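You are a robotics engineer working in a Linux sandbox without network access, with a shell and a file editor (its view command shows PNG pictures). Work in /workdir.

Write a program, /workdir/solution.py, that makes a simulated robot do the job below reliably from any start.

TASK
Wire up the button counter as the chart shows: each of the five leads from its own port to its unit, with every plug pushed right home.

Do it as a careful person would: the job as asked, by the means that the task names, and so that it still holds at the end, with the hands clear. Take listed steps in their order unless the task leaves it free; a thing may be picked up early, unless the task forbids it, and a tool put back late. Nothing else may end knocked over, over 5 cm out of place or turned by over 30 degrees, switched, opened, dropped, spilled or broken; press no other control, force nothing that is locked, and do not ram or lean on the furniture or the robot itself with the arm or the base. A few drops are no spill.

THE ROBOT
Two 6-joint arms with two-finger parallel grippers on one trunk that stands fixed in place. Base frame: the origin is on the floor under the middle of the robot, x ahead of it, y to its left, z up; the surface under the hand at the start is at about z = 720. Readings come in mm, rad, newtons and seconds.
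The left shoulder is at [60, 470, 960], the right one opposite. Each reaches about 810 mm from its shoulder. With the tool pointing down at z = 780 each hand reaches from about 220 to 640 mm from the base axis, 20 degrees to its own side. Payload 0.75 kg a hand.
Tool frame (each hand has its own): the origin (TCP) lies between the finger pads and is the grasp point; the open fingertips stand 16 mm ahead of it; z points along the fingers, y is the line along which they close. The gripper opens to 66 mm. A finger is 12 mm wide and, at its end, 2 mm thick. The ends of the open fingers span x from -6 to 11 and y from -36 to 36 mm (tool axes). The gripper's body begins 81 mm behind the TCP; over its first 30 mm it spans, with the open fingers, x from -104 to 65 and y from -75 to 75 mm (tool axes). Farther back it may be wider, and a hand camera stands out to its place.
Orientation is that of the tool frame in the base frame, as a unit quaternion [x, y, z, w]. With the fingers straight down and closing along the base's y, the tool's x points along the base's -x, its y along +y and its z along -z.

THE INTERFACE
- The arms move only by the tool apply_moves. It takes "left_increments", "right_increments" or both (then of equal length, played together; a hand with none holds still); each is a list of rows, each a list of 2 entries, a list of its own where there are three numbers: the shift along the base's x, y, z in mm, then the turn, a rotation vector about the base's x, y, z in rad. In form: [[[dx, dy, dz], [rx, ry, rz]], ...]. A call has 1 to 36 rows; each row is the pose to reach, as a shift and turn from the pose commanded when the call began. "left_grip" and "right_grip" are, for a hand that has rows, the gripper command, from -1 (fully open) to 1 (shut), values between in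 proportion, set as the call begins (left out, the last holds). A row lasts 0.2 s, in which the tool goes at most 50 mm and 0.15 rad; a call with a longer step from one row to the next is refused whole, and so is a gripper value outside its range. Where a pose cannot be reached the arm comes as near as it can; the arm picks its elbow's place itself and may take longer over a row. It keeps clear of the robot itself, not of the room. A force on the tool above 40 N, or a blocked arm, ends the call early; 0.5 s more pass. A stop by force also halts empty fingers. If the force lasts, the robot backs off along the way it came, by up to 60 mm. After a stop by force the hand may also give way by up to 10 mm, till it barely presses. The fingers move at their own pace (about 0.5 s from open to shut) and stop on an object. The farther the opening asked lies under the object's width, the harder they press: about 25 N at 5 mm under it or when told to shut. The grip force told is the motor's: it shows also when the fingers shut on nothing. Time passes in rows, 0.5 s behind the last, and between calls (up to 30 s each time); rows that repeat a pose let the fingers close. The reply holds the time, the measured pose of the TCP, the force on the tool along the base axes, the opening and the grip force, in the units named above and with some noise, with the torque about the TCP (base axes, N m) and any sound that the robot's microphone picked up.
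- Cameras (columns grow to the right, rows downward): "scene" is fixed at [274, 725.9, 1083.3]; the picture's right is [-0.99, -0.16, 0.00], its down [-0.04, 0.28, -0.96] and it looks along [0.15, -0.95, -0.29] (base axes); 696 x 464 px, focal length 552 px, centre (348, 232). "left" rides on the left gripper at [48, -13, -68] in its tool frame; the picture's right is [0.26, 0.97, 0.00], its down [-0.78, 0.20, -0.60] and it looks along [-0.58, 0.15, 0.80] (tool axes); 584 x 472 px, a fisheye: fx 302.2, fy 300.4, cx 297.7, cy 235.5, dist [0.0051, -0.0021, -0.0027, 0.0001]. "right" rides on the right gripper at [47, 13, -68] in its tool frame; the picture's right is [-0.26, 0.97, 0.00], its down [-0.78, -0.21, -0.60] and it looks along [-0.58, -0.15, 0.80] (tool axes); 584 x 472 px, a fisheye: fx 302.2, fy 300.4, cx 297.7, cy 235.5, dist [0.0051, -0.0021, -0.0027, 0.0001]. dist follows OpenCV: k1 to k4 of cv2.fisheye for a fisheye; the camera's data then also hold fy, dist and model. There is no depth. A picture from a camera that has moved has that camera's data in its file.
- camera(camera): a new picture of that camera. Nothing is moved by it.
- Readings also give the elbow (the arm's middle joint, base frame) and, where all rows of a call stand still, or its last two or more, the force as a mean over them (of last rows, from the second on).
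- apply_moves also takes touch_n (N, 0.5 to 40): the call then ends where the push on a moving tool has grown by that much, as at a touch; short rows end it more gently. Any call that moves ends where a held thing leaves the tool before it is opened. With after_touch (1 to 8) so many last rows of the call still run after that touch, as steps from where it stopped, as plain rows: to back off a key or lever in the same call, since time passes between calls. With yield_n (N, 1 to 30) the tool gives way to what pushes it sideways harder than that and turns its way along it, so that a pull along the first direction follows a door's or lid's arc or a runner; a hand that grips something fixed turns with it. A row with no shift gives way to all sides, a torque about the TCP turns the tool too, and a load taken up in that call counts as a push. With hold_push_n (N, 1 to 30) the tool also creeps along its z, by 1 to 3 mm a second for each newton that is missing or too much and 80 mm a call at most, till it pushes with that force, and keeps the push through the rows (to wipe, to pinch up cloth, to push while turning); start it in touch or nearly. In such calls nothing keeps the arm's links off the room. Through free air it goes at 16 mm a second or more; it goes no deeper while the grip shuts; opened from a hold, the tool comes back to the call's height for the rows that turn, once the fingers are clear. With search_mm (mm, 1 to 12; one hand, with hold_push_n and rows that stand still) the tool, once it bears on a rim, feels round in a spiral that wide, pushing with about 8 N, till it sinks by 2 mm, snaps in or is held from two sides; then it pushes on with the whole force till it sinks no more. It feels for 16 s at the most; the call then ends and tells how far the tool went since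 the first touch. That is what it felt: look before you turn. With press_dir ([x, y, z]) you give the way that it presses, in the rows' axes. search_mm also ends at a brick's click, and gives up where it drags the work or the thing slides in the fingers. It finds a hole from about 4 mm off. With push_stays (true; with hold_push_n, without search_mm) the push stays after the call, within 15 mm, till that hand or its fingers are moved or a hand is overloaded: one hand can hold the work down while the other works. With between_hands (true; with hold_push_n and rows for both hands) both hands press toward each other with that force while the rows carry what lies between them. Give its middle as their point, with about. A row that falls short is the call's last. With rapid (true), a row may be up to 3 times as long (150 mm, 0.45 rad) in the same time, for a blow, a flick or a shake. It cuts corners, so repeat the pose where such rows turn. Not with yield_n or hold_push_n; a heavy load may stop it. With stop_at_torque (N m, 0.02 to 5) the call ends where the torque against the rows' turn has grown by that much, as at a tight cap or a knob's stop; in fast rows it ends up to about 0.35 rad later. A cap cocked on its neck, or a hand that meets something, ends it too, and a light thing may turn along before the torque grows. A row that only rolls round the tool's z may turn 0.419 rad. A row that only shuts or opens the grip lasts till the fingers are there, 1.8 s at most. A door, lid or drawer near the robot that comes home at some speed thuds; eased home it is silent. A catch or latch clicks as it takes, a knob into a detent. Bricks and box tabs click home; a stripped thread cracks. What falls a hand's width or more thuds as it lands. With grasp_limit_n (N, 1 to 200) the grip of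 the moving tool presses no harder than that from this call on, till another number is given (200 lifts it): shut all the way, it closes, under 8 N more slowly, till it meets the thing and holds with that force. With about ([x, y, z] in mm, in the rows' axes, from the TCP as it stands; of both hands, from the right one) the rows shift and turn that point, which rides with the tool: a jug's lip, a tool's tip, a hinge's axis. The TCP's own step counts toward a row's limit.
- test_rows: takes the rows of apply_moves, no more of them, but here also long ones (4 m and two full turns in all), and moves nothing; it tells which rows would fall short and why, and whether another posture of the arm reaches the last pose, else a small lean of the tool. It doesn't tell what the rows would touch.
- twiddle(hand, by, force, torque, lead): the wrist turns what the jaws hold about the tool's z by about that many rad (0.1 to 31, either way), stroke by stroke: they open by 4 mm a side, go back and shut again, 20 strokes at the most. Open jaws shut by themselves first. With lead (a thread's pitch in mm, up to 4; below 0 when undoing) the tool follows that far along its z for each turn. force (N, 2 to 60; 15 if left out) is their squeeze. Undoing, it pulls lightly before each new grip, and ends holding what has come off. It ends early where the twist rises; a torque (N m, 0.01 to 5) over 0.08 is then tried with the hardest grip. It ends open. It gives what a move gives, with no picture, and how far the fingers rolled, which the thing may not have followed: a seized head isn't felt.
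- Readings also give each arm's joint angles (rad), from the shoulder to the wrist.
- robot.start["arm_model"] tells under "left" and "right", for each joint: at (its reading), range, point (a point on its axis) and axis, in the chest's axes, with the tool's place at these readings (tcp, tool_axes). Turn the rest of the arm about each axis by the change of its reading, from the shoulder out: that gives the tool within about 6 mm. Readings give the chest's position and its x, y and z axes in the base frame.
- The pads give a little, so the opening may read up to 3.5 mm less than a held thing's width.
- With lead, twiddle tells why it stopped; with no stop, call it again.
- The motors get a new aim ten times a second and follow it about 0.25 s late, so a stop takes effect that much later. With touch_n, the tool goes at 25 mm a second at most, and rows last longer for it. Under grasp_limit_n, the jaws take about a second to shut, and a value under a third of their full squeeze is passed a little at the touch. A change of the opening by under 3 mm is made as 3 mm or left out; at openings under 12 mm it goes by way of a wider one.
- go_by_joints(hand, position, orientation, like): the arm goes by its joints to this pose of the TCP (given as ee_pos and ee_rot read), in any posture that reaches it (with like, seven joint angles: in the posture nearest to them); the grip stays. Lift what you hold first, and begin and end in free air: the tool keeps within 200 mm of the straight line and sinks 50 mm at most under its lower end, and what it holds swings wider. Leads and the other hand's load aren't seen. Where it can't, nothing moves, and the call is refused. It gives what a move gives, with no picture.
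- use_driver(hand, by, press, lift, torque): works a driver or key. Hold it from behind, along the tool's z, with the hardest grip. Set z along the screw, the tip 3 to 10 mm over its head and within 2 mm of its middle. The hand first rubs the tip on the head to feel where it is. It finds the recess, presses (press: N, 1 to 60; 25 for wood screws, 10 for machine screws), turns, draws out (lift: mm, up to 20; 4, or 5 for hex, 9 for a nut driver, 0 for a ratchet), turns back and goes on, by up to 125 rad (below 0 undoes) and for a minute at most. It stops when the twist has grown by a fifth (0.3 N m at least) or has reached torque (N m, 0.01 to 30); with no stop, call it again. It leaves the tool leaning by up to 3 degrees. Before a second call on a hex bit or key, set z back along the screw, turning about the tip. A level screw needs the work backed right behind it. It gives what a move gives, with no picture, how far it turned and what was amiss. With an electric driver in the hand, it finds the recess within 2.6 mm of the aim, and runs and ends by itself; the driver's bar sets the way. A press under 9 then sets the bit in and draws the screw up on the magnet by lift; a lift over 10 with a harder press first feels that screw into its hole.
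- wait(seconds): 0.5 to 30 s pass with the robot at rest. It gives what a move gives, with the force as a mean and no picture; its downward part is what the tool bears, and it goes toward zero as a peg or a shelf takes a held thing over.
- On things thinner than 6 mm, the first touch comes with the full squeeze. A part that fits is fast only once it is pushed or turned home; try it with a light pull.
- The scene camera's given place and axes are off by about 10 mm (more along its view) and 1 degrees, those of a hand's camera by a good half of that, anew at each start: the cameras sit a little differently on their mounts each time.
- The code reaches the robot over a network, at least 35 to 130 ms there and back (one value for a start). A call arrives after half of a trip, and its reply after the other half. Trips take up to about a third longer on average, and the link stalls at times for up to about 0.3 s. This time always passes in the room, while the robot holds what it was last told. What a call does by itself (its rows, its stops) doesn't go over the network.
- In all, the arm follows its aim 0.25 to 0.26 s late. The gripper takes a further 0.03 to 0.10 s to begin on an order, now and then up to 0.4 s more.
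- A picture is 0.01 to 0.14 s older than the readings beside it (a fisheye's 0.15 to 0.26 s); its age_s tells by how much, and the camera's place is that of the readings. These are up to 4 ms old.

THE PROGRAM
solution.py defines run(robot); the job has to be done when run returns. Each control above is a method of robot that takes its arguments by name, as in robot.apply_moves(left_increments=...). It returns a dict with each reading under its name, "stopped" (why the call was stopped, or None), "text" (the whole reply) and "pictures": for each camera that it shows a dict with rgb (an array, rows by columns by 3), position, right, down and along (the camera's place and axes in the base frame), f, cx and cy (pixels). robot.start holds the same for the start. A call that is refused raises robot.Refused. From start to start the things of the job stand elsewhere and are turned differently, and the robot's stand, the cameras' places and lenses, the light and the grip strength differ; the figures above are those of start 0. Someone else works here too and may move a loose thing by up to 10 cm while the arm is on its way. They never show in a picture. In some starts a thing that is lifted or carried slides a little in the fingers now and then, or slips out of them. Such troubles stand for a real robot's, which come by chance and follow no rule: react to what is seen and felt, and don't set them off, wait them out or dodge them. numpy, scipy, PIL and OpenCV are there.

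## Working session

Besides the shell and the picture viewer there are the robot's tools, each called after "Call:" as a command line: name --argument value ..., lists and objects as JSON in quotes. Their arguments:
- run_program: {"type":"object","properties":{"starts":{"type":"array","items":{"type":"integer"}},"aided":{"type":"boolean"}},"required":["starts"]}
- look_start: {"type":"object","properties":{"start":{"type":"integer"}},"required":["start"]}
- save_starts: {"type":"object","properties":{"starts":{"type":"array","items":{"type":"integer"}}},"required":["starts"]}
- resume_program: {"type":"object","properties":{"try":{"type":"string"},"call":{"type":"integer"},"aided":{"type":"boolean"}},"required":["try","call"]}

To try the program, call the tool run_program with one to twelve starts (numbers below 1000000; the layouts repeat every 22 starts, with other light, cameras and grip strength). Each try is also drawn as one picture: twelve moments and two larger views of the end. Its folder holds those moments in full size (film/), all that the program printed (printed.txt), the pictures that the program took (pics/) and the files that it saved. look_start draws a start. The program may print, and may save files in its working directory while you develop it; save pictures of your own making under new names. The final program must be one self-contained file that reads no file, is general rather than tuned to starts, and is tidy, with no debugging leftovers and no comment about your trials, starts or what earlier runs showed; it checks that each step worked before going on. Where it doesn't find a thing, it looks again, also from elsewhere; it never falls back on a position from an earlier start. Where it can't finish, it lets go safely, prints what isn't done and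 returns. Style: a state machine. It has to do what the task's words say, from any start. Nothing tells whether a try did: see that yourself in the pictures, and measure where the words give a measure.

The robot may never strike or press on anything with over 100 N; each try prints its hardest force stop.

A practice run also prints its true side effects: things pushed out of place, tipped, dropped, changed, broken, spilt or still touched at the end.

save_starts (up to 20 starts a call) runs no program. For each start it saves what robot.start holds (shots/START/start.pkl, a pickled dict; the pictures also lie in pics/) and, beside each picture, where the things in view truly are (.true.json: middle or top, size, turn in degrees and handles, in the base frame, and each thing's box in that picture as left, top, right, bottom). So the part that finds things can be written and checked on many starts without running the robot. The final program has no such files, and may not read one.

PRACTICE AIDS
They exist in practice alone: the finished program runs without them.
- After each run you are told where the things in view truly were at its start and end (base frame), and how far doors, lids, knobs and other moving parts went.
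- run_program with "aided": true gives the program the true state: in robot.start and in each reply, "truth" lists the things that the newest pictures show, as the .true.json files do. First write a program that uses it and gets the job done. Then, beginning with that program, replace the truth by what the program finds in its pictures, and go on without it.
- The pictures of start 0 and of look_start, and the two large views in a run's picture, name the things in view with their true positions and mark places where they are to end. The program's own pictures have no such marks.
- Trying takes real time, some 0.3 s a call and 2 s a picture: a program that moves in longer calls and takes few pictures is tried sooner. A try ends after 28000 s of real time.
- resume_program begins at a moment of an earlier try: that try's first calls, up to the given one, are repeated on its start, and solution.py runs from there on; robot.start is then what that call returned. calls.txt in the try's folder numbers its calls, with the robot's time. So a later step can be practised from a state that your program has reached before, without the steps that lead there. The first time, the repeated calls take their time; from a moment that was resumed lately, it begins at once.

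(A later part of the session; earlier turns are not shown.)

```bash
cd /workdir && cat src/d_plugs.py src/e_plan.py
```

```text
# ---------------------------------------------------------------- the leads
# Plug frame: the origin is the middle of the body's front, where the pin starts; x runs along the pin.

BODY_LENGTH, BODY_HEIGHT, BODY_ROUNDING = 31.7, 12.0, 2.4
BODY_MIDDLE = shift(-BODY_LENGTH / 2)
LYING = BODY_HEIGHT / 2 - PORT_HEIGHT


class Port(NamedTuple):
    name: str
    y: float


class Lead(NamedTuple):
    colour: str
    hue: tuple
    width: float
    pin: float
    keyed: bool
    length: float
    ports: tuple


# The wiring as the chart gives it: each lead's two sockets, left one first, with their places along the fronts.
LEADS = [
    Lead("blue", (-0.44, -0.12, 0.56), 12.9, 14, False, 330, (Port("light gate", 195.1), Port("GATE", 80.0))),
    Lead("red", (0.70, -0.32, -0.38), 12.9, 30, False, 480, (Port("bowl feeder", 344.8), Port("FEEDER", 40.0))),
    Lead("black", (), 12.6, 10, False, 560, (Port("POWER", 0.0), Port("battery", -374.9))),
    Lead("green", (-0.29, 0.44, -0.16), 16.8, 9, True, 440, (Port("PRINT", -40.0), Port("label printer", -268.1))),
    Lead("yellow", (0.44, 0.22, -0.66), 12.9, 14, False, 300, (Port("START", -80.0), Port("start key", -168.1))),
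]


def tint(picture, lead):
    """How much each pixel looks like a lead's colour, from 0 to 1."""
    if lead not in picture.tints:
        pixels = picture.rgb[::4, ::4].reshape(-1, 3)
        greyish = pixels[np.ptp(pixels, axis=1) < 0.3 * pixels.max(1)]
        bright = greyish[greyish.sum(1) > np.percentile(greyish.sum(1), 70)]
        light = picture.rgb / np.median(bright, axis=0)
        if lead.hue:
            grey = light.mean(2, keepdims=True)
            chroma, hue = (light - grey) / (grey + 0.05) / np.linalg.norm(lead.hue), unit(np.array(lead.hue))
            along = chroma @ hue
            likeness = (along - 1.6 * np.linalg.norm(chroma - along[..., None] * hue, axis=2) - 0.2) / 0.35
        else:
            around = cv2.blur(cv2.dilate(light.min(2), np.ones((41, 41))), (21, 21))
            likeness = np.minimum((0.6 - light.max(2) / np.clip(around, 0.4, 1.1)) / 0.2,
                                  (0.14 - np.ptp(light, axis=2)) / 0.05)
        picture.tints[lead] = np.clip(likeness, 0, 1).astype(np.float32)
    return picture.tints[lead]


def outline(lead, eye, held):
    """Points on a plug's outline as seen from `eye`, with the outward direction at each."""
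    half = np.array([BODY_LENGTH, lead.width, BODY_HEIGHT]) / 2 - BODY_ROUNDING
    middle = BODY_MIDDLE[:3, 3]
    seen_from, points, normals = eye - middle, [], []
    for along, i, j in ((0, 1, 2), (1, 2, 0), (2, 0, 1)):
        for side_i, side_j in ((-1, -1), (-1, 1), (1, -1), (1, 1)):
            if (side_i * seen_from[i] > half[i]) == (side_j * seen_from[j] > half[j]):
                continue
            corner = np.roll([0, side_i, side_j], along) * half
            shares = np.linspace(-0.9, 0.9, 12 if along == 0 else 6)
            if along == 0 and held and side_i * seen_from[1] > 0:
                shares = np.linspace(-1, -0.7, 4)
            if along == 1 and side_j < 0 and side_i < 0:
                shares = np.array([-1, -0.9, 0.9, 1])
            normal = unit(np.cross(np.eye(3)[along], corner - seen_from))
            normal *= np.sign(normal @ corner)
            points.append(middle + corner + np.outer(shares, np.eye(3)[along] * half) + BODY_ROUNDING * normal)
            normals.append(np.tile(normal, (len(shares), 1)))
    back = np.linspace(5, 9.5, 4)[:, None]
    for normal in unit(np.cross([[1, 0, 0], [-1, 0, 0]], eye)):
        points.append((BODY_LENGTH + back) * [-1, 0, 0] + normal * (4.15 - 0.145 * back))
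        normals.append(np.tile(normal, (len(back), 1)))
    return np.vstack(points), np.vstack(normals)


def find_edges(picture, lead, view, points, normals, reach):
    """Seeks the rim of a lead's colour across an outline. Returns pixels, outward directions and which were found."""
    seen = apply(view, points)
    pixels = picture.project(seen)
    along = np.cross(seen, normals @ view[:3, :3].T)
    along = unit(picture.project(seen + 0.2 * unit(along)) - pixels)
    outward = along[:, ::-1] * [-1, 1]
    outward *= np.sign(((picture.project(apply(view, points + 0.2 * normals)) - pixels) * outward).sum(1))[:, None]
    line = pixels[:, None] + np.arange(-reach - 3, reach + 3.1, 0.5)[:, None] * outward[:, None]
    colour = sum(picture.sample(line + k * along[:, None], picture.rgb) for k in (-1, 0, 1)) / 3
    likeness, grey = picture.sample(line, tint(picture, lead)), colour.mean(2)
    if lead.hue:
        falls = np.clip(2 * (likeness[:, :-12] - likeness[:, 12:]) - 0.4, 0, 1)
    else:
        falls = likeness[:, :-12] * np.clip((grey[:, 12:] - grey[:, :-12]) / (grey[:, :-12] + 10), 0, 1)
    peaks = [summit(row) for row in np.linalg.norm(colour[:, 8:-4] - colour[:, 4:-8], axis=2) * falls]
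    offset = np.array([place[0] / 2 - reach for place, _ in peaks])
    found = (np.array([height for _, height in peaks]) > 10) & (np.abs(offset) < reach) & picture.shows(pixels)
    return pixels + offset[:, None] * outward, outward, found


def fit_plug(picture, camera, lead, guess, spread, held=False):
    """Fits a plug's outline in a picture, starting from a guess that is off by about `spread` (mm, degrees).

    Returns its pose, in the frame of `camera` and `guess`, and the share of its outline that was seen there.
    The seventh parameter of the fit is by how many pixels the lens's blur moves all edges outward.
    """
    step, spread = np.zeros(7), np.r_[spread[:3], np.radians(spread[3:]), 0.2]

    def plug(x):
        return guess @ BODY_MIDDLE @ twist(x) @ inv(BODY_MIDDLE)

    scale = picture.focal[0] / np.linalg.norm((inv(camera) @ guess @ BODY_MIDDLE)[:3, 3])
    for reach in np.maximum(np.round(np.array([5, 3.5, 2, 1, 0.6]) * scale), 2):
        view = inv(camera) @ plug(step)
        points, normals = outline(lead, inv(view)[:3, 3], held)
        pixels, outward, found = find_edges(picture, lead, view, points, normals, reach)
        if found.sum() < 8:
            return guess, 0.0
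        noise = max(0.8, 0.2 * reach)

        def residuals(x):
            misses = picture.project(apply(inv(camera) @ plug(x), points)) - pixels
            return ((misses * outward).sum(1)[found] + x[6]) / noise

        step, _, misfit = solve(residuals, step, spread, soft=1.0, rounds=3)
    return plug(step), float((misfit * noise < 0.9).sum() / len(points))


def plug_pattern(lead, degrees):
    """Weights that answer to a plug seen from above: its colour on body and boot, none beside or before it."""
    y, x = np.meshgrid(*[np.arange(-32, 33.0)] * 2)
    angle = np.radians(degrees)
    along, across = x * np.cos(angle) + y * np.sin(angle), np.abs(y * np.cos(angle) - x * np.sin(angle))
    half = lead.width / 2
    parts = [((np.abs(along) < 14) & (across < half - 1), 0.75), ((along < -17) & (along > -29) & (across < 2.5), 0.25),
             ((np.abs(along) < 28) & (across > half + 2.5) & (across < half + 6), -0.6),
             ((along > 19) & (along < 26) & (across < 4), -0.3)]
    return sum(part * (weight / part.sum()) for part, weight in parts).astype(np.float32)


class Plug:
    """A loose plug as it was last seen."""

    def __init__(self, lead, pose, score):
        self.lead, self.pose, self.score = lead, pose, score
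        self.middle = (pose @ BODY_MIDDLE)[:3, 3]
        self.height = LYING if self.middle[2] < LYING + 2.5 else self.middle[2] - 0.5
        self.flat = self.height == LYING and abs(pose[2, 0]) < 0.09
        self.inspected = False

    def near(self, point, within):
        return np.linalg.norm(self.middle[:2] - point[:2]) < within


class Table:
    """What the cameras have shown of the table: a map of each lead's colour in cells of 1 mm, and the loose plugs."""

    CORNER, SIZE = np.array([-400, -620]), (410, 1060)

    def __init__(self):
        self.cells = np.dstack([*(np.indices(self.SIZE) + self.CORNER[:, None, None]), np.full(self.SIZE, LYING + 1)])
        self.maps = {lead: np.zeros(self.SIZE, np.float32) for lead in LEADS}
        self.patterns = {lead: [plug_pattern(lead, degrees) for degrees in range(0, 360, 10)] for lead in LEADS}
        self.plugs = []

    def read(self, image, points):
        """A map's values at these points."""
        cells = np.float32(points[..., 1::-1] - self.CORNER[::-1])
        return cv2.remap(image, cells.reshape(len(cells), -1, 2), None, cv2.INTER_LINEAR).reshape(cells.shape[:-1])

    def others(self, lead):
        """A map of all leads but one."""
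        return np.max([self.maps[other] for other in LEADS if other is not lead], axis=0)

    def update(self, picture, camera, wanted):
        """Learns from a picture. `wanted` gives the ports that each lead has yet to be plugged into."""
        rays = self.cells - camera[:3, 3]
        pixels = picture.project(rays @ camera[:3, :3])
        visible = picture.shows(pixels) & (picture.sample(pixels, picture.free) > 0.5)
        visible &= (np.hypot(rays[..., 0], rays[..., 1]) < -1.5 * rays[..., 2]) & (self.cells[..., 0] < -5)
        for lead in LEADS:
            colour = picture.sample(pixels, tint(picture, lead)) * visible
            self.maps[lead][visible] = colour[visible]
            seated = [port for port in lead.ports if port not in wanted[lead]]
            found = self._find(picture, camera, lead, colour, seated) if wanted[lead] else []
            found = [plug for plug in sorted(found, key=lambda plug: -plug.score) if self._whole(plug, visible)]
            found = [plug for i, plug in enumerate(found) if not any(plug.near(p.middle, 16) for p in found[:i])]
            self._merge(lead, found, len(wanted[lead]))

    def _whole(self, plug, visible):
        """Whether both ends of a plug are in view, or its pin's end lies against the board."""
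        ends = apply(plug.pose, [[10, 0, 0], [-BODY_LENGTH - 10, 0, 0]])
        return np.all((self.read(np.float32(visible), ends) > 0.5) | [ends[0, 0] > -7, False])

    def _merge(self, lead, found, count):
        """Keeps the best sightings of a lead's plugs, and forgets those whose colour has gone from their place."""
        for old in self.plugs:
            body = apply(old.pose, [[-x, 0, 0] for x in range(4, 30, 3)])
            if old.lead is lead and self.read(self.maps[lead], body).mean() > 0.3:
                if old.inspected or not any(old.near(plug.middle, 25) for plug in found):
                    found = [plug for plug in found if not old.near(plug.middle, 25)] + [old]
        found.sort(key=lambda plug: -plug.score)
        self.plugs = [plug for plug in self.plugs if plug.lead is not lead] + found[:count]

    def _find(self, picture, camera, lead, colour, seated):
        """The plugs in one picture's map of a colour, but for those that are seated in a port."""
        thick = cv2.blur(colour, (9, 9)) - 0.6 * cv2.blur(colour, (41, 41))
        padded, eye = np.pad(colour, 46), camera[:3, 3]
        for _ in range(8):
            row, column = np.unravel_index(np.argmax(thick), thick.shape)
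            if thick[row, column] < 0.4:
                break
            cv2.circle(thick, (int(column), int(row)), 18, 0, -1)
            patch = padded[row:row + 93, column:column + 93]
            place, likeness = summit(np.array([cv2.matchTemplate(patch, p, cv2.TM_CCORR) for p in self.patterns[lead]]))
            middle = np.r_[self.CORNER + [row, column] + place[1:] - 14, LYING]
            aloft = middle + (eye - middle) * LYING / (LYING - eye[2])
            if likeness < 0.5 or any(np.hypot(aloft[0] + 18, aloft[1] - port.y) < 20 for port in seated):
                continue
            guess = shift(*middle) @ turn(10 * place[0]) @ inv(BODY_MIDDLE)
            pose, share = fit_plug(picture, camera, lead, guess, [4, 4, 1.5, 6, 4, 9])
            if share > 0.5 and likeness + share > 1.2:
                yield Plug(lead, pose, likeness + share)


# ---------------------------------------------------------------- choosing what to take, and how

class Grasp(NamedTuple):
    """A way to take a lying plug: how far behind its front, how the hand is turned (degrees), and
    how far the fingertips stay above the table. A high grasp passes over cables that lie beside the plug."""

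    back: float
    lean: float
    roll: float
    flip: float
    clear: float

    @property
    def firm(self):
        """Whether a plug that is held this way can be pushed into a port."""
        return 10 < self.back < 21 and abs(self.roll) < 20 and not self.flip and self.clear < 2

    @property
    def cost(self):
        return (abs(self.back - 15) / 14 + abs(self.lean - 20) / 50 + (self.roll / 18) ** 2 + self.flip / 180
                + self.clear / 10 + (self.clear > 2) * (self.lean + 2 * abs(self.roll)) / 30)

    def opening(self, lead):
        return lead.width + (7 if self.roll else 10)

    def tool(self, plug):
        lead, lying = plug.lead, shift(*plug.middle[:2], plug.height) @ turn(heading(plug.pose)) @ inv(BODY_MIDDLE)
        pose = shift(-self.back) @ turn(self.flip, 0, self.roll) @ turn(0, 180 - self.lean)
        lowest = apply(pose, np.vstack(fingers(self.opening(lead))))[:, 2].min()
        return lying @ pose @ shift(z=(self.clear - BODY_HEIGHT / 2 - lowest) / pose[2, 2])


GRASPS = [Grasp(*choice) for choice in product(
    (15, 11, 20, 5, 26, 38, 50), (4, 11, 18, 26, 34), (0, -10, 10, -18, 18, -28, 28), (0, 180), (0.7, 5.2))
    if choice[4] < 2 or choice[0] < BODY_LENGTH]


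class Plan(NamedTuple):
    """A plug to take. Without a port, it is only to be laid down somewhere handier."""

    plug: Plug
    arm: Arm
    grasp: Grasp
    port: Port


def at_port(port, x=0.0, y=0.0, z=0.0, roll=0.0):
    """A plug's pose that is so far from home in a port."""
    return shift(x, port.y + y, z) @ turn(0, 0, roll)


def showing(lead, port, roll):
    """Where a plug is held in front of its port to be measured, with the bare table behind it."""
    return at_port(port, -lead.pin - 95, 0, 28, roll)


def best_roll(arm, lead, port, hold):
    """The handiest roll about the pin for putting in a plug that has the pose `hold` in the tool, with its cost."""
    options = [(np.inf, 0)]
    for roll in (0,) if lead.keyed else (0, -15, 15, -30, 30):
        tools = [pose @ inv(hold) for pose in (at_port(port, roll=roll), showing(lead, port, roll))]
        strain = max(arm.strain(tools[0]), arm.strain(tools[1]) - 0.3)
        if strain < 1 and not collides(tools[0], lead.width):
            options.append((1.5 * strain ** 2 + abs(roll) / 60, roll))
    return min(options)


class Planner:
    """Weighs the ways to take each loose plug: those near the board and clear of other cables come first."""

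    MOVING_COST = 3.0

    def __init__(self, arms, table, wanted):
        self.arms, self.table, self.wanted = arms, table, wanted
        self.setbacks, self.port_costs = [], {}

    def _port_cost(self, arm, lead, port, lean):
        if (arm, port, lean) not in self.port_costs:
            hold = inv(shift(-15) @ turn(0, 180 - lean) @ shift(z=-15))
            self.port_costs[arm, port, lean] = best_roll(arm, lead, port, hold)[0]
        return self.port_costs[arm, port, lean]

    def _clutter(self, plug):
        """Along a plug, from 15 mm before its front: other cables beside it, over it, and its own colour."""
        x, y = np.meshgrid(np.arange(15, -70, -1.0), np.arange(-18, 19.0), indexing="ij")
        points = apply(plug.pose, np.dstack([x, y, 0 * x]))
        others = self.table.read(self.table.others(plug.lead), points) * (points[..., 0] < -11)
        others = np.clip(2 * cv2.blur(others, (3, 3)) - 0.8, 0, 1)
        across, own = np.abs(y[0]), self.table.read(self.table.maps[plug.lead], points)
        over = others[:, across < 3].max(1)
        return others[:, across < plug.lead.width / 2 + 7].max(1), over, own[:, across < 5].max(1)

    def _options(self, plug, busy):
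        """The plans for one plug, with their costs short of what the arm's reach adds."""
        lead, (beside, over, own) = plug.lead, self._clutter(plug)
        partners = [other for other in self.table.plugs if other.lead is lead and other is not plug]
        setbacks = [grasp for old, grasp in self.setbacks if old.lead is lead and old.near(plug.middle, 20)]
        order = -plug.middle[0] / 120 + 0.15 * sum(old.lead is lead for old, _ in self.setbacks)
        for grasp in GRASPS:
            zone = slice(max(0, 15 + grasp.back - 9), 15 + grasp.back + 11)
            clutter = beside[zone].mean() * (1 if grasp.clear < 2 else 0.25) + 2 * over[zone].mean()
            cost = order + grasp.cost + 4 * clutter + 3 * (grasp.back > BODY_LENGTH) * (1 - own[zone].mean())
            cost += sum(0.4 + (old.back == grasp.back) + 0.5 * (old.clear == grasp.clear) for old in setbacks)
            for arm in self.arms:
                switch = 0.3 * (arm is not busy)
                yield cost + switch + self.MOVING_COST, Plan(plug, arm, grasp, None)
                if not grasp.firm or clutter > 0.15 or not plug.flat:
                    continue
                for port in self.wanted[lead]:
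                    crossed = any((other.middle[1] > plug.middle[1]) == (port is lead.ports[0]) for other in partners)
                    extra = 2.0 * crossed + abs(plug.middle[1] - port.y) / 600
                    yield cost + switch + extra + self._port_cost(arm, lead, port, grasp.lean), Plan(plug, arm, grasp, port)

    @staticmethod
    def _reach_cost(arm, tool, opening):
        above = tool @ shift(z=-90)
        strain = arm.strain(tool)
        if strain > 1 or collides(tool, opening) or collides(above, 50) or arm.strain(above) > 1.3:
            return np.inf
        return strain ** 2

    def choose(self, busy):
        """The cheapest plan, or None. `busy` is the arm that is at work already."""
        options = [option for plug in self.table.plugs for option in self._options(plug, busy) if option[0] < np.inf]
        best, least = None, np.inf
        for cost, plan in sorted(options, key=lambda option: option[0] - 0.5 * option[1].plug.inspected):
            cost -= 0.5 * plan.plug.inspected
            if cost >= least:
                break
            cost += self._reach_cost(plan.arm, plan.grasp.tool(plan.plug), plan.grasp.opening(plan.plug.lead))
            if cost < least:
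                best, least = plan, cost
        return best

    def place(self, plan, hold):
        """A clear place for a held plug from which it can be taken to a port, or None."""
        lead, table = plan.plug.lead, self.table
        room = cv2.distanceTransform(np.uint8(cv2.blur(table.others(lead), (3, 3)) < 0.4), cv2.DIST_L2, 3)
        anchors = [port for port in lead.ports if port not in self.wanted[lead]]
        tried = [old.middle for old, _ in self.setbacks if old.lead is lead] + [plan.plug.middle]
        options = []
        for x, y, yaw in product(range(-240, -79, 20), range(-440, 321, 20), range(-90, 91, 30)):
            pose = shift(x, y, LYING) @ turn(yaw) @ inv(BODY_MIDDLE)
            axis = apply(pose, [[along, 0, 0] for along in range(10, -51, -10)])
            if any(np.hypot(axis[-1, 0] + 50, axis[-1, 1] - port.y) > lead.length - 110 for port in anchors):
                continue
            swing = abs(heading(inv(plan.plug.pose) @ pose))
            cost = max(0, 35 - table.read(room, axis).min()) / 6 + swing / 120 + abs(x + 130) / 200
            cost += np.hypot(*([x, y] - plan.plug.middle[:2])) / 400
            cost += min(abs(y - port.y) for port in self.wanted[lead]) / 400
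            options.append((cost + sum(np.hypot(*([x, y] - old[:2])) < 30 for old in tried), pose))
        best, least = None, np.inf
        for cost, pose in sorted(options, key=lambda option: option[0]):
            if cost >= least:
                break
            cost += self._reach_cost(plan.arm, pose @ inv(hold), 40)
            if cost < least:
                cost += self._next_cost(Plug(lead, pose, 0))
            if cost < least:
                best, least = pose, cost
        return best

    def _next_cost(self, plug):
        """How handy a lying plug is to put into a port."""
        costs = [5.0]
        for arm, port, lean in product(self.arms, self.wanted[plug.lead], (11, 26)):
            cost = self._port_cost(arm, plug.lead, port, lean)
            if cost < min(costs):
                costs.append(cost + 2 * arm.strain(Grasp(15, lean, 0, 0, 0.7).tool(plug)) ** 2)
        return min(costs)
```

```bash
cd /workdir && cat src/f_job.py
```

```text
# ---------------------------------------------------------------- the job

# Poses of the hands (x, y, z, yaw, lean): for learning the arms' errors from the print, and for overlooking the table.
TOURS = {
    "right": [(-110, -40, 60, 0, 42), (-90, -60, 40, 75, 25), (-90, -150, 60, 5, 35),
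              (-80, -40, 40, -45, 25), (-70, -10, 25, 10, 35), (-70, -270, 60, -10, 25)],
    "left": [(-110, 130, 60, -15, 42), (-90, 110, 40, -65, 25), (-80, 200, 70, -5, 38),
             (-80, 160, 40, 25, 30), (-70, 100, 25, -10, 38), (-70, 300, 60, -10, 35)],
}
OVERLOOKS = [(x, y, 210, 0, lean) for y in (-330, -60, 230) for x, lean in ((-150, 10), (-240, 0))]

# Where a pin is aimed, try after try, in steps of what its socket forgives.
AIMS = [(0, 0), (0, 0), (0, 1), (0, -1), (1, 0), (-1, 0), (0.7, 1.7), (-0.7, -1.7), (-0.7, 1.7), (0.7, -1.7)]
FEELING_FORCES, PUSHING_FORCES = (4, 8, 9), (13, 17, 21, 25, 29, 33, 35, 35)


class Job:
    """The state machine. Each state is a method that returns the next one."""

    MOST_GRASPS, MOST_STEPS, MOST_BLIND_SURVEYS = 60, 1200, 5

    def __init__(self, robot):
        self.rig, self.table = Rig(robot), Table()
        self.wanted = {lead: list(lead.ports) for lead in LEADS}
        self.planner = Planner(self.rig.arms, self.table, self.wanted)
        self.arm, self.plan, self.hold, self.roll = self.rig.arms[1], None, None, 0
        self.focus, self.seatings = np.array([-150, -60]), {}
        self.grasps = self.blind_surveys = self.misses = 0

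    def run(self):
        state = self.calibrate
        for _ in range(self.MOST_STEPS):
            try:
                state = state()
            except self.rig.robot.Refused as refusal:
                print("A call was refused:", refusal)
                state = self.recover
            if state is None:
                break
        self.finish()

    # -- helpers

    def park(self):
        self.arm.travel(hand_pose(-220, 70 + 400 * self.arm.sign, 170, 0, 5), opening=66)

    def use(self, arm):
        """One arm works at a time, while the other waits at its own side."""
        if arm is not self.arm:
            self.park()
            self.arm = arm
        return arm

    def look_at_table(self):
        picture = self.arm.look()
        self.table.update(picture, self.arm.camera(picture), self.wanted)
        return picture

    def holding(self):
        return self.arm.width > 2.5

    def forget(self, lead):
        """A lead has been moved: its plugs have to be found again, and the others looked at before they are taken."""
        self.table.plugs = [plug for plug in self.table.plugs if plug.lead is not lead]
        for plug in self.table.plugs:
            plug.inspected = False

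    def let_go(self):
        """Opens the fingers a little and draws them off along their length."""
        self.arm.grip(max(self.arm.width, self.plan.plug.lead.width) + 10)
        self.arm.move(self.arm.pose @ shift(z=-60))

    def setback(self):
        self.planner.setbacks.append((self.plan.plug, self.plan.grasp))

    def depth(self):
        """How far the held plug's pin is in the port."""
        return apply(self.arm.pose @ self.hold, [self.plan.plug.lead.pin, 0, 0])[0]

    def tool_at(self, depth, aside):
        """The tool's pose with the pin so deep in the port, and so far (y, z) aside of its middle."""
        return at_port(self.plan.port, depth - self.plan.plug.lead.pin, *aside, self.roll) @ inv(self.hold)

    def aside(self):
        return apply(self.arm.pose @ self.hold, [self.plan.plug.lead.pin, 0, 0])[1:] - [self.plan.port.y, 0]

    def press(self, force, aside):
        """Pushes the held plug on. True if it was heard to snap home."""
        self.arm.press(self.tool_at(max(self.depth(), 0) + 1, aside), [0, self.plan.port.y, 0], force, self.slack)
        return bool(self.arm.reply.get("heard")) and self.depth() > self.plan.plug.lead.pin - 5

    def gap(self, picture, lead, port, roll):
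        """How far a plug stands out of a port in a picture, or None if none is seen there."""
        camera = picture.arm.camera(picture)
        fits = [fit_plug(picture, camera, lead, at_port(port, -x, roll=roll), [3, 1, 0.7, 5, 2, 2])
                for x in range(0, lead.pin, 5)]
        pose, share = max(fits, key=lambda fit: fit[1])
        return -pose[0, 3] if share > 0.4 else None

    # -- states

    def calibrate(self):
        """Each hand looks at the units' print from several sides, and again from elsewhere if it sees too little."""
        for arm in self.rig.arms:
            self.use(arm)
            for offset in (shift(), shift(-25, -20 * arm.sign, 15), shift(-10, 30 * arm.sign, 30)):
                if len(arm.sightings) < 5:
                    for view in TOURS[arm.side]:
                        arm.travel(offset @ hand_pose(*view), height=0, opening=66)
                        self.rig.sight(arm.look())
            if len(arm.sightings) < 5:
                print("The counter and its units were not found.")
                return None
        self.focus = np.array([-150, 230])
        return self.survey

    def survey(self):
        """Overlooks the table till all loose plugs are known. Each fruitless survey looks from other places."""
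        offset = shift(0, 45 * (-1) ** self.blind_surveys, -60) if self.blind_surveys else shift()
        yaw = 25 * ((self.blind_surveys + 1) // 2) * (-1) ** self.blind_surveys
        for x, y, z, _, lean in sorted(OVERLOOKS, key=lambda view: np.hypot(*(view[:2] - self.focus))):
            if len(self.table.plugs) == sum(map(len, self.wanted.values())):
                break
            self.use(self.rig.arms[int(y > 100)]).travel(offset @ hand_pose(x, y, z, yaw, lean), opening=66)
            self.look_at_table()
        return self.choose

    def choose(self):
        if not any(self.wanted.values()):
            return self.check
        if self.grasps >= self.MOST_GRASPS or self.blind_surveys >= self.MOST_BLIND_SURVEYS:
            return None
        self.plan = self.planner.choose(self.arm)
        if self.plan is None:
            self.blind_surveys += 1
            self.table.plugs = []
            return self.survey
        return self.grasp if self.plan.plug.inspected else self.inspect

    def inspect(self):
        """Looks at the chosen plug from above: is it still there, and what lies around it?"""
        plug, arm, grasp, _ = self.plan
        self.table.plugs.remove(plug)
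        self.focus = plug.middle[:2]
        if self.use(arm).travel(grasp.tool(plug) @ shift(z=-90), opening=50):
            self.rig.sight(self.look_at_table())
        for seen in self.table.plugs:
            if seen.lead is plug.lead and seen.near(plug.middle, 25):
                seen.inspected = True
                return self.choose
        self.setback()
        return self.survey

    def grasp(self):
        """Comes down on the plug, with a last look on the way, and checks what the fingers have got."""
        plug, arm, grasp, port = self.plan
        lead, tool = plug.lead, grasp.tool(plug)
        self.grasps += 1
        self.focus, plug.inspected = plug.middle[:2], False
        self.use(arm).travel(tool @ shift(z=-90), opening=grasp.opening(lead))
        arm.move(tool @ shift(z=-35))
        picture = arm.look()
        pose, share = fit_plug(picture, arm.camera(picture), lead, plug.pose, [2, 2, 1.5, 6, 3, 4])
        if share < 0.35:
            self.setback()
            arm.move(tool @ shift(z=-90))
            return self.choose
        plug = Plug(lead, pose, plug.score)
        tool = grasp.tool(plug)
        arm.move(tool @ shift(z=-22))
        arm.move(tool @ shift(z=-10))
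        arm.move(tool)
        above = arm.pose[2, 3] - tool[2, 3]
        if above < 7:
            arm.grip(0)
        widths = (lead.width - 2.2, lead.width + 0.8) if grasp.back < BODY_LENGTH else (2.5, 10)
        if not widths[0] < arm.width < widths[1]:
            self.setback()
            self.let_go()
            return self.choose
        lying = shift(*plug.middle[:2], plug.height) @ turn(heading(pose)) @ inv(BODY_MIDDLE)
        self.hold = self.square(inv(arm.pose) @ lying, grasp)
        self.plan = Plan(plug, arm, grasp, port if above < 3 else None)
        self.forget(lead)
        backward = -pose[:3, 0] * [1, 1, 0]
        arm.move(shift(z=8) @ tool, shift(*(30 * backward + 25 * UP)) @ tool, shift(*(40 * backward + 90 * UP)) @ tool)
        self.misses = 0
        return self.present if self.plan.port else self.set_down

    @staticmethod
    def square(hold, grasp):
        """A plug's pose in the tool once the pads have centred it and turned it flat against them."""
        middle, side = (hold @ BODY_MIDDLE)[:3, 3] * [1, 0, 1], np.array([0, -1 if grasp.flip else 1, 0])
        along = unit(hold[:3, 0] * [1, 0, 1])
        return pose_of(np.array([along, side, np.cross(along, side)]).T, middle) @ inv(BODY_MIDDLE)

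    def present(self):
        """Holds the plug in front of its port and measures how it sits in the fingers."""
        plug, arm, _, port = self.plan
        lead = plug.lead
        cost, self.roll = best_roll(arm, lead, port, self.hold)
        if cost == np.inf or self.misses == len(AIMS):
            return self.set_down
        arm.travel(showing(lead, port, self.roll) @ inv(self.hold), height=0 if self.misses else 60)
        if not self.holding():
            return self.recover
        picture = arm.look()
        hold, share = fit_plug(picture, arm.seat, lead, self.hold, [0.7, 1.2, 0.7, 1, 3, 1], held=True)
        if np.linalg.norm((inv(self.hold @ BODY_MIDDLE) @ hold @ BODY_MIDDLE)[[0, 2], 3]) > 1.5:
            hold, share = fit_plug(picture, arm.seat, lead, hold, [2, 1, 2, 1, 6, 1], held=True)
        pads = apply(inv(hold), [3, 0, 14])
        if share < 0.3 or not -26 < pads[0] < -10 or pads[2] > 4:
            return self.set_down
        self.hold = hold
        return self.enter

    def enter(self):
        """Brings the pin up to the socket and feels with a light push whether it goes in."""
        arm, lead = self.arm, self.plan.plug.lead
        forgiven = 1.2 if lead.keyed else 2.0
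        aim = np.array(AIMS[self.misses]) * forgiven
        target = aim.astype(float)
        arm.move(self.tool_at(-45, target + [0, 5]), self.tool_at(-24, target))
        self.rig.sight(arm.look())
        for again in range(4):
            if again:
                arm.move(self.tool_at(-24, target))
            arm.move(self.tool_at(-13, target))
            arm.move(self.tool_at(-3, target))
            miss = self.aside() - aim
            if np.linalg.norm(miss) < forgiven / 2 or not self.holding():
                break
            target -= 0.7 * miss
        if not self.holding():
            return self.recover
        self.slack = arm.lag.clip(-arm.PLAY, arm.PLAY)
        for force in FEELING_FORCES:
            if self.press(force, aim):
                return self.release
            if self.depth() > 4.5:
                return self.push
        self.press(0, self.aside())
        arm.move(shift(-20) @ arm.pose)
        self.misses += 1
        return self.present

    def push(self):
        """Pushes harder, step by step, till the plug snaps home."""
        aside = self.aside()
        for force in PUSHING_FORCES:
            if self.press(force, aside) or not self.holding() or self.depth() > self.plan.plug.lead.pin + 4:
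                break
        return self.release

    def release(self):
        """Eases off, lets go and looks whether the plug is home."""
        plug, arm, _, port = self.plan
        lead, snapped = plug.lead, bool(arm.reply.get("heard"))
        arm.press(arm.pose, [0, port.y, 0], 0, np.zeros(6))
        self.seatings[port] = self.plan, self.hold, self.roll
        self.let_go()
        arm.move(shift(-5, 0, 5) @ arm.pose, opening=50)
        picture = arm.look()
        self.rig.sight(picture)
        gap = self.gap(picture, lead, port, self.roll)
        self.focus = np.array([-150, np.mean([other.y for other in lead.ports])])
        if snapped or gap is not None and gap < 1:
            self.wanted[lead].remove(port)
            self.blind_surveys = 0
            return self.survey
        self.setback()
        return self.survey if gap is None else lambda: self.reseat(port, gap)

    def reseat(self, port, gap):
        """Takes hold of a plug that stands out of its port, to push it again."""
        self.plan, hold, self.roll = self.seatings[port]
        plug, arm, _, _ = self.plan
        self.grasps += 1
        if self.grasps >= self.MOST_GRASPS:
            return None
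        lean = np.degrees(np.arcsin(hold[2, 0]))
        self.hold = inv(shift(-17) @ turn(0, 180 - lean) @ shift(z=-13))
        tool = self.tool_at(plug.lead.pin - gap, (0, 0))
        self.use(arm).travel(tool @ shift(z=-50), opening=plug.lead.width + 12)
        arm.move(tool @ shift(z=-12))
        arm.move(tool)
        arm.grip(0)
        self.slack = np.zeros(6)
        return self.push if self.holding() else self.recover

    def set_down(self):
        """Lays the held plug on a clear part of the table, to be taken anew."""
        plug, arm, _, _ = self.plan
        if not self.holding():
            return self.recover
        place = self.planner.place(self.plan, self.hold)
        place = plug.pose if place is None else place
        tool = place @ inv(self.hold)
        tool = shift(z=max(1, 1 - PORT_HEIGHT - apply(tool, np.vstack(fingers(30)))[:, 2].min())) @ tool
        arm.travel(shift(z=25) @ tool, height=40)
        arm.move(tool)
        self.setback()
        self.let_go()
        arm.move(tool @ shift(z=-90), opening=50)
        self.look_at_table()
        self.focus = place[:2, 3]
        return self.survey

    def recover(self):
        """After a plug was lost from the fingers: gets clear and seeks it."""
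        self.focus = self.arm.pose[:2, 3]
        self.arm.grip(max(self.arm.width + 8, 26))
        self.arm.move(shift(z=max(0, 70 - self.arm.pose[2, 3])) @ self.arm.pose)
        if self.plan:
            self.setback()
            self.forget(self.plan.plug.lead)
        return self.survey

    def check(self):
        """Looks at every port once more: a plug may have been pulled since it went in."""
        for port, (plan, hold, roll) in sorted(self.seatings.items(), key=lambda item: item[0].y):
            lead, gaps = plan.plug.lead, []
            for offset in (shift(-5, 0, 5), shift(10, 0, 25)):
                view = offset @ at_port(port, roll=roll) @ inv(hold) @ shift(z=-60)
                self.use(plan.arm).travel(view, height=40, opening=50)
                gaps.append(self.gap(self.arm.look(), lead, port, roll))
                if gaps[-1] is not None and gaps[-1] < 2:
                    break
            else:
                self.wanted[lead].append(port)
                self.focus = np.array([-100, port.y])
                return self.survey if gaps[-1] is None else lambda: self.reseat(port, gaps[-1])
        return None

    def finish(self):
        if self.plan and 2.5 < self.arm.width < self.plan.plug.lead.width + 1:
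            self.set_down()
        self.park()
        missing = [f"{lead.colour} lead at {port.name}" for lead in LEADS for port in self.wanted[lead]]
        print("Not plugged in: " + ", ".join(missing) if missing else "All five leads are plugged in.")


def run(robot):
    Job(robot).run()
```

```bash
cd /workdir && cat devsol.py devrun.py build.sh; ls runs; wc -l runs/016_start17/log.txt
```

```text
"""development wrapper: runs core.Job with logging against the truth (when aided)"""
import sys; sys.path.insert(0,'/workdir')
import core
from exp import *
from core import *
def run(robot,Base=Job):
    r=Proxy(robot); t0=time.process_time()
    class J(Base):
        def O(s):
            b=s.rig.board[:3,3]; return np.array([496.7+50*round((b[0]-497)/50),50*round(b[1]/50),765.5])
        def true(s,lead,P):
            T=plugs(r.truth,s.O(),lead.colour)
            return min(T,key=lambda Q:np.linalg.norm((Q@BODY_MIDDLE)[:3,3]-(P@BODY_MIDDLE)[:3,3])) if T else shift(999)
        def err(s,lead,P):
            T=s.true(lead,P); d=show(inv(T)@P); return np.r_[apply(P,[lead.pin,0,0])-apply(T,[lead.pin,0,0]),d[3:5]].round(1)
        def held(s): return s.err(s.plan.plug.lead,s.arm.pose@s.hold)
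        def press(s,force,aside):
            d0,a0=s.depth(),s.aside(); out=super().press(force,aside)
            log('      F',force,'from %.1f'%d0,a0.round(1),'to %.1f'%s.depth(),s.aside().round(1),'err',s.held(),s.arm.force,s.arm.reply.get('heard') or '',(s.arm.reply['stopped'] or '')[30:60]); return out
        def gap(s,*a):
            g=super().gap(*a); log('      gap',a[2].name,g if g is None else round(g,1),show(s.true(a[1],at_port(a[2])))); return g
    def wrap(name):
        f=getattr(Base,name)
        def g(s,*a):
            n=r.n; out=f(s,*a); p=s.plan; x=''
            if name=='calibrate': x=(s.rig.board[:3,3],[len(a.sightings) for a in s.rig.arms],np.median(s.rig.misfit).round(2))
            if name=='survey': x=' '.join('%s(%d,%d,%d)%s'%(g.lead.colour[:3],*g.middle[:2],heading(g.pose),'' if not r.truth or np.abs(s.err(g.lead,g.pose)).max()<8 else '!') for g in s.table.plugs)
            if name=='choose' and p and any(s.wanted.values()): x=(p.plug.lead.colour,show(p.plug.pose).tolist(),'%.2f'%p.plug.score,p.arm.side,tuple(p.grasp),p.port and p.port.name,s.err(p.plug.lead,p.plug.pose).tolist())
            if name in('grasp','present') and s.hold is not None: x='w %.1f held err %s roll %d pads %s'%(s.arm.width,s.held(),s.roll,apply(inv(s.hold),[3,0,14]).round(1))
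            log('%4d %-8s'%(n,name),'->',getattr(out,'__name__',None),x); return out
        g.__name__=name; setattr(J,name,g)
    for name in 'calibrate survey choose inspect grasp present enter push release reseat set_down recover check'.split(): wrap(name)
    j=J(r); run0=Arm._run
    def _run(a,path,lags,*x,**k):
        ok=run0(a,path,lags,*x,**k); miss=np.linalg.norm((a.linkage.forward(path[-1])[0]-a.linkage.forward(a.angles)[0])[:3,3])
        if not ok or miss>6 or a.reply.get('heard') or np.linalg.norm(a.force)>25: log('      call',r.n,'miss %.1f'%miss,show(a.pose)[:3],a.force,a.reply.get('heard') or '',a.reply['stopped'] or '')
        return ok
    Arm._run=_run
    try: j.run()
    except Exception: log(traceback.format_exc())
    Arm._run=run0
    log('END calls',r.n,'cpu %.0f'%(time.process_time()-t0),'grasps',j.grasps,'missing',[p.name for l in LEADS for p in j.wanted[l]]); r.save()
"""logging proxy for experiments"""
import pickle, numpy as np, builtins, time, traceback
np.set_printoptions(precision=2,suppress=True,linewidth=220)
def log(*a,**k):
    with open('log.txt','a') as f: builtins.print(*a,file=f,**k)
class Proxy:
    def __init__(s,r): s.r=r; s.start=r.start; s.Refused=r.Refused; s.n=0; s.truth={}; s.LOG=[('start',{},r.start)]; s.last=r.start; s.note(r.start)
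    def note(s,rep):
        if rep.get('truth'): s.truth=rep['truth']
    def __getattr__(s,name):
        f=getattr(s.r,name)
        def call(**k):
            s.n+=1; rep=f(**k); s.note(rep); s.LOG.append((name,k,rep))
            if name!='camera': s.last=rep
            return rep
        return call
    def extra(s): return [x for x in s.last['text'].split('\n') if not x.startswith(('left','right','chest','time'))]
    def save(s): pickle.dump(s.LOG,open('log.pkl','wb'))
class Replay:
    """feeds a saved log back to the program"""
    class Refused(Exception): pass
    def __init__(s,run): s.L=pickle.load(open(f'/workdir/runs/{run}/log.pkl','rb')); s.start=s.L[0][2]; s.n=0
    def __getattr__(s,name):
        def call(**k):
            s.n+=1; assert s.L[s.n][0]==name,(s.n,name,s.L[s.n][0]); return s.L[s.n][2]
        return call
#!/bin/bash
cd /workdir; cat src/*.py > core.py
002_start1
004_start2
005_start3
006_start13
006_start3
007_start1
007_start10
007_start14
007_start17
007_start5
007_start9
008_start1
008_start5
009_start0
010_start3
011_start14
011_start3
012_start17
012_start9
013_start3
014_start17
015_start17
016_start17
759 runs/016_start17/log.txt
```

```bash
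cd /workdir && grep -v '^      F' runs/016_start17/log.txt | cut -c1-200 | sed -n 1,140p
```

```text
   0 calibrate -> survey (array([496.17, -48.16, 765.57]), [6, 6], np.float64(0.23))
  26 survey   -> choose blu(-118,260,88) blu(-116,-110,-90) red(-205,-293,-92) red(-180,236,86) bla(-242,-330,-87) bla(-276,280,93) gre(-132,56,91) gre(-124,-434,-89) yel(-36,139,85) yel(-74,-207,-96)
  33 choose   -> inspect ('yellow', [-76.1, -222.9, -40.0, -96.9, 1.0, 0.6], '1.91', 'right', (15, 11, 0, 0, 0.7), 'start key', [-1.2, 0.1, -0.7, -0.9, 1.0])
  33 inspect  -> choose 
  35 choose   -> inspect ('blue', [-118.3, 276.4, -39.9, 88.5, 0.8, -2.2], '1.93', 'left', (15, 18, 0, 0, 0.7), 'light gate', [-1.2, 2.4, -0.5, -1.5, 0.8])
  35 inspect  -> choose 
  38 choose   -> grasp ('blue', [-117.2, 272.9, -40.3, 89.9, 0.2, 0.4], '1.98', 'left', (15, 18, 0, 0, 0.7), 'light gate', [-0.5, -1.1, -0.8, -0.1, 0.2])
  38 grasp    -> present w 11.9 held err [-0.3 -0.9  0.2  0.5 -0.1] roll 0 pads [-17.8   0.    0.4]
  46 present  -> enter w 11.9 held err [-1.2  0.8 -0.4  0.5  0.5] roll 0 pads [-18.7   0.5   0.2]
  48 enter    -> present 
  57 present  -> enter w 11.9 held err [ 0.2  0.2 -0.6  0.2  0.3] roll 0 pads [-19.5   0.6  -0.2]
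  59 enter    -> push 
      call 70 miss 2.9 [-20.  195.8  15. ] [-24.6   0.9  -3.2] snap 
  66 push     -> release 
      gap light gate 0.1 [  0.3 195.    1.    0.    2.    0. ]
  70 release  -> survey 
  75 survey   -> choose blu(-113,-88,-69) red(-205,-293,-92) red(-178,235,86) bla(-242,-330,-87) bla(-276,280,93) gre(-124,-434,-89) gre(-130,55,88) yel(-73,-206,-96) yel(-35,139,84)
  77 choose   -> inspect ('green', [-124.5, -450.0, -38.8, -89.1, -3.9, -0.7], '1.94', 'right', (15, 11, 0, 0, 0.7), 'label printer', [-0.1, -2.5, 1.3, -0.1, -3.9])
  77 inspect  -> choose 
  80 choose   -> grasp ('green', [-124.1, -447.8, -39.7, -89.3, -0.6, -1.3], '2.00', 'right', (15, 11, 0, 0, 0.7), 'label printer', [0.3, -0.3, -0.1, -0.3, -0.6])
  80 grasp    -> present w 16.0 held err [0.9 1.8 0.1 1.  0.3] roll 0 pads [-15.8   0.   -2.8]
  88 present  -> enter w 16.0 held err [-0.7 -0.5 -0.3  0.1  1.8] roll 0 pads [-15.9   0.2  -2.1]
  90 enter    -> present 
 102 present  -> enter w 16.0 held err [-0.2  0.2 -0.8 -0.1  1.7] roll 0 pads [-16.2   0.5  -2. ]
 104 enter    -> present 
 113 present  -> enter w 16.0 held err [ 0.1 -0.9 -1.2 -0.2  0.8] roll 0 pads [-16.2   0.5  -1.7]
 115 enter    -> present 
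 124 present  -> enter w 16.0 held err [ 0.2 -0.4 -0.6 -0.9  0.8] roll 0 pads [-16.3   0.6  -1.4]
 126 enter    -> push 
      call 136 miss 1.2 [ -16.5 -267.6   12.6] [-25.1   0.8  -1. ] snap 
 133 push     -> release 
      gap label printer -0.1 [  -0.2 -268.     0.5    0.     0.     0. ]
 136 release  -> survey 
 141 survey   -> choose blu(-120,-71,-71) red(-206,-293,-90) red(-178,235,86) bla(-242,-331,-87) bla(-276,280,93) gre(-129,76,86) yel(-36,138,84) yel(-74,-207,-96)
 143 choose   -> inspect ('yellow', [-76.6, -223.5, -40.2, -96.9, 1.4, 0.4], '1.91', 'right', (15, 11, 0, 0, 0.7), 'start key', [-1.6, -0.5, -1.0, -0.9, 1.4])
 143 inspect  -> choose 
 145 choose   -> inspect ('green', [-128.4, 92.2, -39.7, 86.3, 0.2, -1.0], '1.98', 'right', (15, 18, 0, 0, 0.7), 'PRINT', [-1.5, -1.3, -0.2, -0.7, 0.2])
 145 inspect  -> choose 
 147 choose   -> grasp ('green', [-127.4, 92.7, -40.1, 86.5, 1.0, -0.4], '1.98', 'right', (15, 18, 0, 0, 0.7), 'PRINT', [-0.5, -0.8, -0.8, -0.5, 1.0])
 147 grasp    -> present w 16.0 held err [ 0.1 -0.6 -0.3 -0.1  0.4] roll 0 pads [-15.3   0.    1.8]
 155 present  -> enter w 16.0 held err [-0.9 -0.7 -0.4 -0.6  0.5] roll 0 pads [-16.1   0.6   1.7]
 157 enter    -> present 
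 169 present  -> enter w 16.0 held err [-0.6 -0.7 -0.8 -0.4  0.4] roll 0 pads [-16.5   0.7   2.1]
 171 enter    -> present 
 180 present  -> enter w 16.0 held err [ 0.2 -0.8 -0.4 -0.9  0.4] roll 0 pads [-16.8   0.7   2.4]
 182 enter    -> present 
 200 present  -> enter w 16.0 held err [ 0.1 -0.7 -0.8 -0.4 -0. ] roll 0 pads [-17.    0.8   2.7]
 202 enter    -> present 
 217 present  -> enter w 16.0 held err [ 0.6 -0.8 -0.7 -1.   0.2] roll 0 pads [-17.2   0.8   2.8]
 219 enter    -> push 
      call 229 miss 0.7 [-23.  -39.8  17.6] [-27.7  -4.5   2.1]  
      call 230 miss 0.7 [-22.8 -39.5  17.7] [-30.   -4.3  -0.4]  
      call 231 miss 1.2 [-23. -40.  18.] [-2.1 -2.2  4.9]  stopped in row 3 (right hand): the arm was blocked; the commanded pose is now the measured one
      call 232 miss 14.9 [ -9.6 -41.2  25.8] [ 1.1  1.5 -0.9]  stopped in row 7 (right hand): the arm was blocked; the commanded pose is now the measured one
 226 push     -> release 
      call 233 miss 6.3 [-14.5 -37.1  25.8] [ 2.9  4.5 -2.3]  
      call 235 miss 8.3 [-43.3 -34.3  86. ] [ 4.8  4.7 -1.4]  
      call 236 miss 6.8 [-52.  -30.4  95.2] [ 4.8  3.6 -1.8]  
      gap PRINT 3.9 [ -3.2 -39.6   0.8  -2.   -1.   -0. ]
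 232 release  -> <lambda> 
      call 238 miss 10.2 [-48.9 -34.   65.6] [-3.9 -4.7  0.1]  
 237 reseat   -> push 
      call 244 miss 2.2 [-21.7 -39.1  12.9] [-20.5  -3.1  -5.9] snap 
 241 push     -> release 
      gap PRINT 0.6 [ -0.2 -40.3   0.2  -1.    1.    0. ]
 244 release  -> survey 
 249 survey   -> choose blu(-120,-71,-71)! red(-206,-293,-90) red(-178,235,86) bla(-242,-331,-87) bla(-276,280,93) yel(-73,-207,-96) yel(-36,138,84)
 249 choose   -> inspect ('red', [-177.1, 250.9, -39.8, 86.7, 1.3, -1.0], '1.94', 'left', (15, 11, 0, 0, 0.7), 'bowl feeder', [0.4, 0.9, -1.0, -0.3, 1.3])
 249 inspect  -> choose 
 252 choose   -> grasp ('red', [-177.3, 250.3, -40.1, 87.1, -0.3, 2.1], '1.98', 'left', (15, 11, 0, 0, 0.7), 'bowl feeder', [-0.0, 0.3, -0.5, 0.1, -0.3])
 252 grasp    -> present w 11.9 held err [-0.4  0.6 -0.3  0.3 -0.1] roll 0 pads [-17.    0.   -1.6]
 260 present  -> enter w 12.1 held err [ 0.1  0.7 -0.6  0.4  1. ] roll 0 pads [-17.6   0.9  -1.6]
 262 enter    -> push 
      call 274 miss 1.0 [-35.2 346.3  16.1] [-30.6   2.5   0.9]  
      call 275 miss 0.9 [-35.  346.3  16.1] [-32.2   1.8  -0.5]  
      call 276 miss 0.8 [-34.5 346.4  16. ] [-35.1   2.4  -2.8]  
      call 277 miss 1.2 [-32.6 346.3  16.4] [-37.6   1.3  -3.8]  
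      call 278 miss 1.1 [-31.2 346.3  16.6] [1.9 0.5 0. ]  stopped in row 3 (left hand): the force on the tool passed its limit at 40 N (the readings are from after the stop); the commanded pose is no
      call 279 miss 1.0 [-30.1 345.9  16.6] [0.8 0.3 0. ]  stopped in row 5 (left hand): the force on the tool passed its limit at 40 N (the readings are from after the stop); the commanded pose is no
 271 push     -> release 
      call 282 miss 9.7 [-37.8 345.3  84.8] [ 3.9 -1.4 -1.3]  
      gap bowl feeder 17.1 [-16.7 345.   -0.4   0.   -1.    0. ]
 279 release  -> <lambda> 
      call 285 miss 6.5 [-47.4 342.9  67.7] [-2.4  2.2  1.3]  
 284 reseat   -> push 
      call 291 miss 2.3 [-30.1 345.9  14.5] [-26.8   3.6  -2.5]  
      call 292 miss 2.3 [-29.3 346.   14.4] [-29.4   3.6  -4.8]  
      call 293 miss 2.3 [-28.2 345.7  14.5] [-32.7   2.5  -5.6]  
      call 294 miss 3.0 [-25.7 345.9  14.8] [-34.3   2.1  -8.3]  
      call 295 miss 22.0 [ -6.  346.5  24. ] [-27.5  -0.7  -6.2] snap 
 288 push     -> release 
      gap bowl feeder -0.5 [  0.3 345.    0.5   0.    0.    0. ]
 295 release  -> survey 
 300 survey   -> choose blu(-155,-88,-92) red(-215,-79,-87) bla(-242,-331,-87) bla(-275,278,93) yel(-73,-207,-96) yel(-35,138,83)
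 304 choose   -> inspect ('black', [-242.2, -346.9, -40.6, -87.6, 1.6, -2.0], '1.98', 'right', (15, 18, 0, 0, 0.7), 'battery', [-1.5, -1.9, -1.3, -0.6, 1.6])
 304 inspect  -> choose 
 307 choose   -> grasp ('black', [-241.3, -345.9, -40.2, -87.4, -0.3, -1.8], '1.93', 'right', (15, 18, 0, 0, 0.7), 'battery', [-0.5, -0.9, -0.6, -0.4, -0.3])
      call 311 miss 8.5 [-245.4 -318.1    3.5] [0.1 0.9 1.7]  
      call 312 miss 20.1 [-245.5 -318.2    3.5] [0.  0.7 1.3]  
      call 313 miss 29.8 [-245.6 -318.3    3.4] [0.2 1.9 2.7]  
 307 grasp    -> choose w 33.0 held err [-1.9 27.3 92.8 -0.3 -5.3] roll 0 pads [-19.7   0.   -1.6]
 315 choose   -> inspect ('blue', [-155.9, -104.2, -40.5, -92.3, 2.0, 0.6], '1.90', 'right', (15, 26, 0, 0, 0.7), 'GATE', [-1.8, 1.8, -1.0, -0.3, 1.0])
 315 inspect  -> choose 
 317 choose   -> grasp ('blue', [-155.3, -106.9, -40.2, -92.2, 0.6, -2.6], '1.96', 'right', (15, 26, 0, 0, 0.7), 'GATE', [-1.2, -0.9, -0.4, -0.2, -0.4])
 317 grasp    -> present w 11.9 held err [-0.3 -2.  -0.   0.3 -0.6] roll 0 pads [-17.2   0.   -0.5]
 325 present  -> enter w 12.1 held err [ 0.7 -0.  -1.3 -0.4 -0.7] roll 15 pads [-16.4   0.9   0.7]
 327 enter    -> push 
      call 337 miss 1.0 [-23.1  76.1  13.8] [-2.1 -2.7  1.3]  stopped in row 3 (right hand): the arm was blocked; the commanded pose is now the measured one
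      call 338 miss 1.0 [-23.   76.4  14.2] [-2.3 -4.   2.2]  stopped in row 7 (right hand): the arm was blocked; the commanded pose is now the measured one
      call 339 miss 1.0 [-22.7  76.6  14.3] [-2.9 -3.9  2.5]  stopped in row 7 (right hand): the arm was blocked; the commanded pose is now the measured one
      call 340 miss 1.1 [-22.6  76.9  14.4] [-3.3 -3.9  1.2]  stopped in row 7 (right hand): the arm was blocked; the commanded pose is now the measured one
      call 341 miss 1.3 [-22.6  76.9  14.5] [-2.6 -3.6  1.4]  stopped in row 7 (right hand): the arm was blocked; the commanded pose is now the measured one
      call 342 miss 1.2 [-22.5  76.9  14.4] [-2.  -3.1 -0.2]  stopped in row 7 (right hand): the arm was blocked; the commanded pose is now the measured one
 334 push     -> release 
      call 345 miss 13.5 [-41.9  68.3  82.5] [ 4.6  6.1 -1.5]  
      gap GATE 4.4 [-3.7 79.8  0.3 -1.   1.   0. ]
 342 release  -> <lambda> 
      call 348 miss 10.1 [-48.7  66.5  64.7] [-2.2 -3.9  1.4]  
 347 reseat   -> push 
      call 354 miss 1.2 [-27.4  77.6  11.8] [-2.8 -3.6  1.9]  stopped in row 3 (right hand): the arm was blocked; the commanded pose is now the measured one
      call 355 miss 1.4 [-26.1  77.4  12.8] [-1.6 -3.1 -1.2]  stopped in row 7 (right hand): the arm was blocked; the commanded pose is now the measured one
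      call 356 miss 1.6 [-25.9  77.4  12.8] [-3.1 -4.3  1.8]  stopped in row 7 (right hand): the arm was blocked; the commanded pose is now the measured one
      call 357 miss 1.6 [-25.8  77.4  12.9] [-2.5 -4.   1.8]  stopped in row 7 (right hand): the arm was blocked; the commanded pose is now the measured one
      call 358 miss 1.8 [-25.8  77.4  13. ] [-2.9 -3.9  2.1]  stopped in row 7 (right hand): the arm was blocked; the commanded pose is now the measured one
      call 359 miss 1.8 [-25.8  77.5  13. ] [-2.3 -3.   0.8]  stopped in row 7 (right hand): the arm was blocked; the commanded pose is now the measured one
 351 push     -> release 
      call 361 miss 6.0 [-23.9  80.8  17.8] [-0.7  0.6 -3.3]  
      call 362 miss 12.4 [-45.5  69.6  80.5] [ 5.8  7.  -2.3]  
      gap GATE 2.0 [-2.7 79.8  1.  -1.   2.  -0. ]
 359 release  -> <lambda> 
      call 365 miss 9.3 [-45.7  65.8  63.9] [-5.  -5.1  1.6]  
 364 reseat   -> push 
      call 371 miss 0.7 [-23.6  77.3  11.4] [-1.4 -3.1  1.3] snap stopped in row 3 (right hand): the arm was blocked; the commanded pose is now the measured one
 368 push     -> release 
      call 374 miss 14.0 [-43.3  70.3  80.1] [ 4.8  5.3 -2.2]  
      gap GATE 0.9 [-1.7 79.8  1.  -1.   2.  -0. ]
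 371 release  -> survey 
 376 survey   -> choose red(-214,-82,-88) bla(-241,-330,-87) bla(-275,278,93) yel(-73,-207,-96) yel(-35,138,83)
 376 choose   -> inspect ('red', [-213.7, -98.1, -39.9, -88.2, 0.5, -1.8], '1.94', 'right', (15, 18, 0, 0, 0.7), 'FEEDER', [-1.3, -0.1, -0.7, -0.2, 0.5])
      call 377 miss 8.4 [-214.3  -51.2   68.9] [1.2 0.3 1.4]  
```

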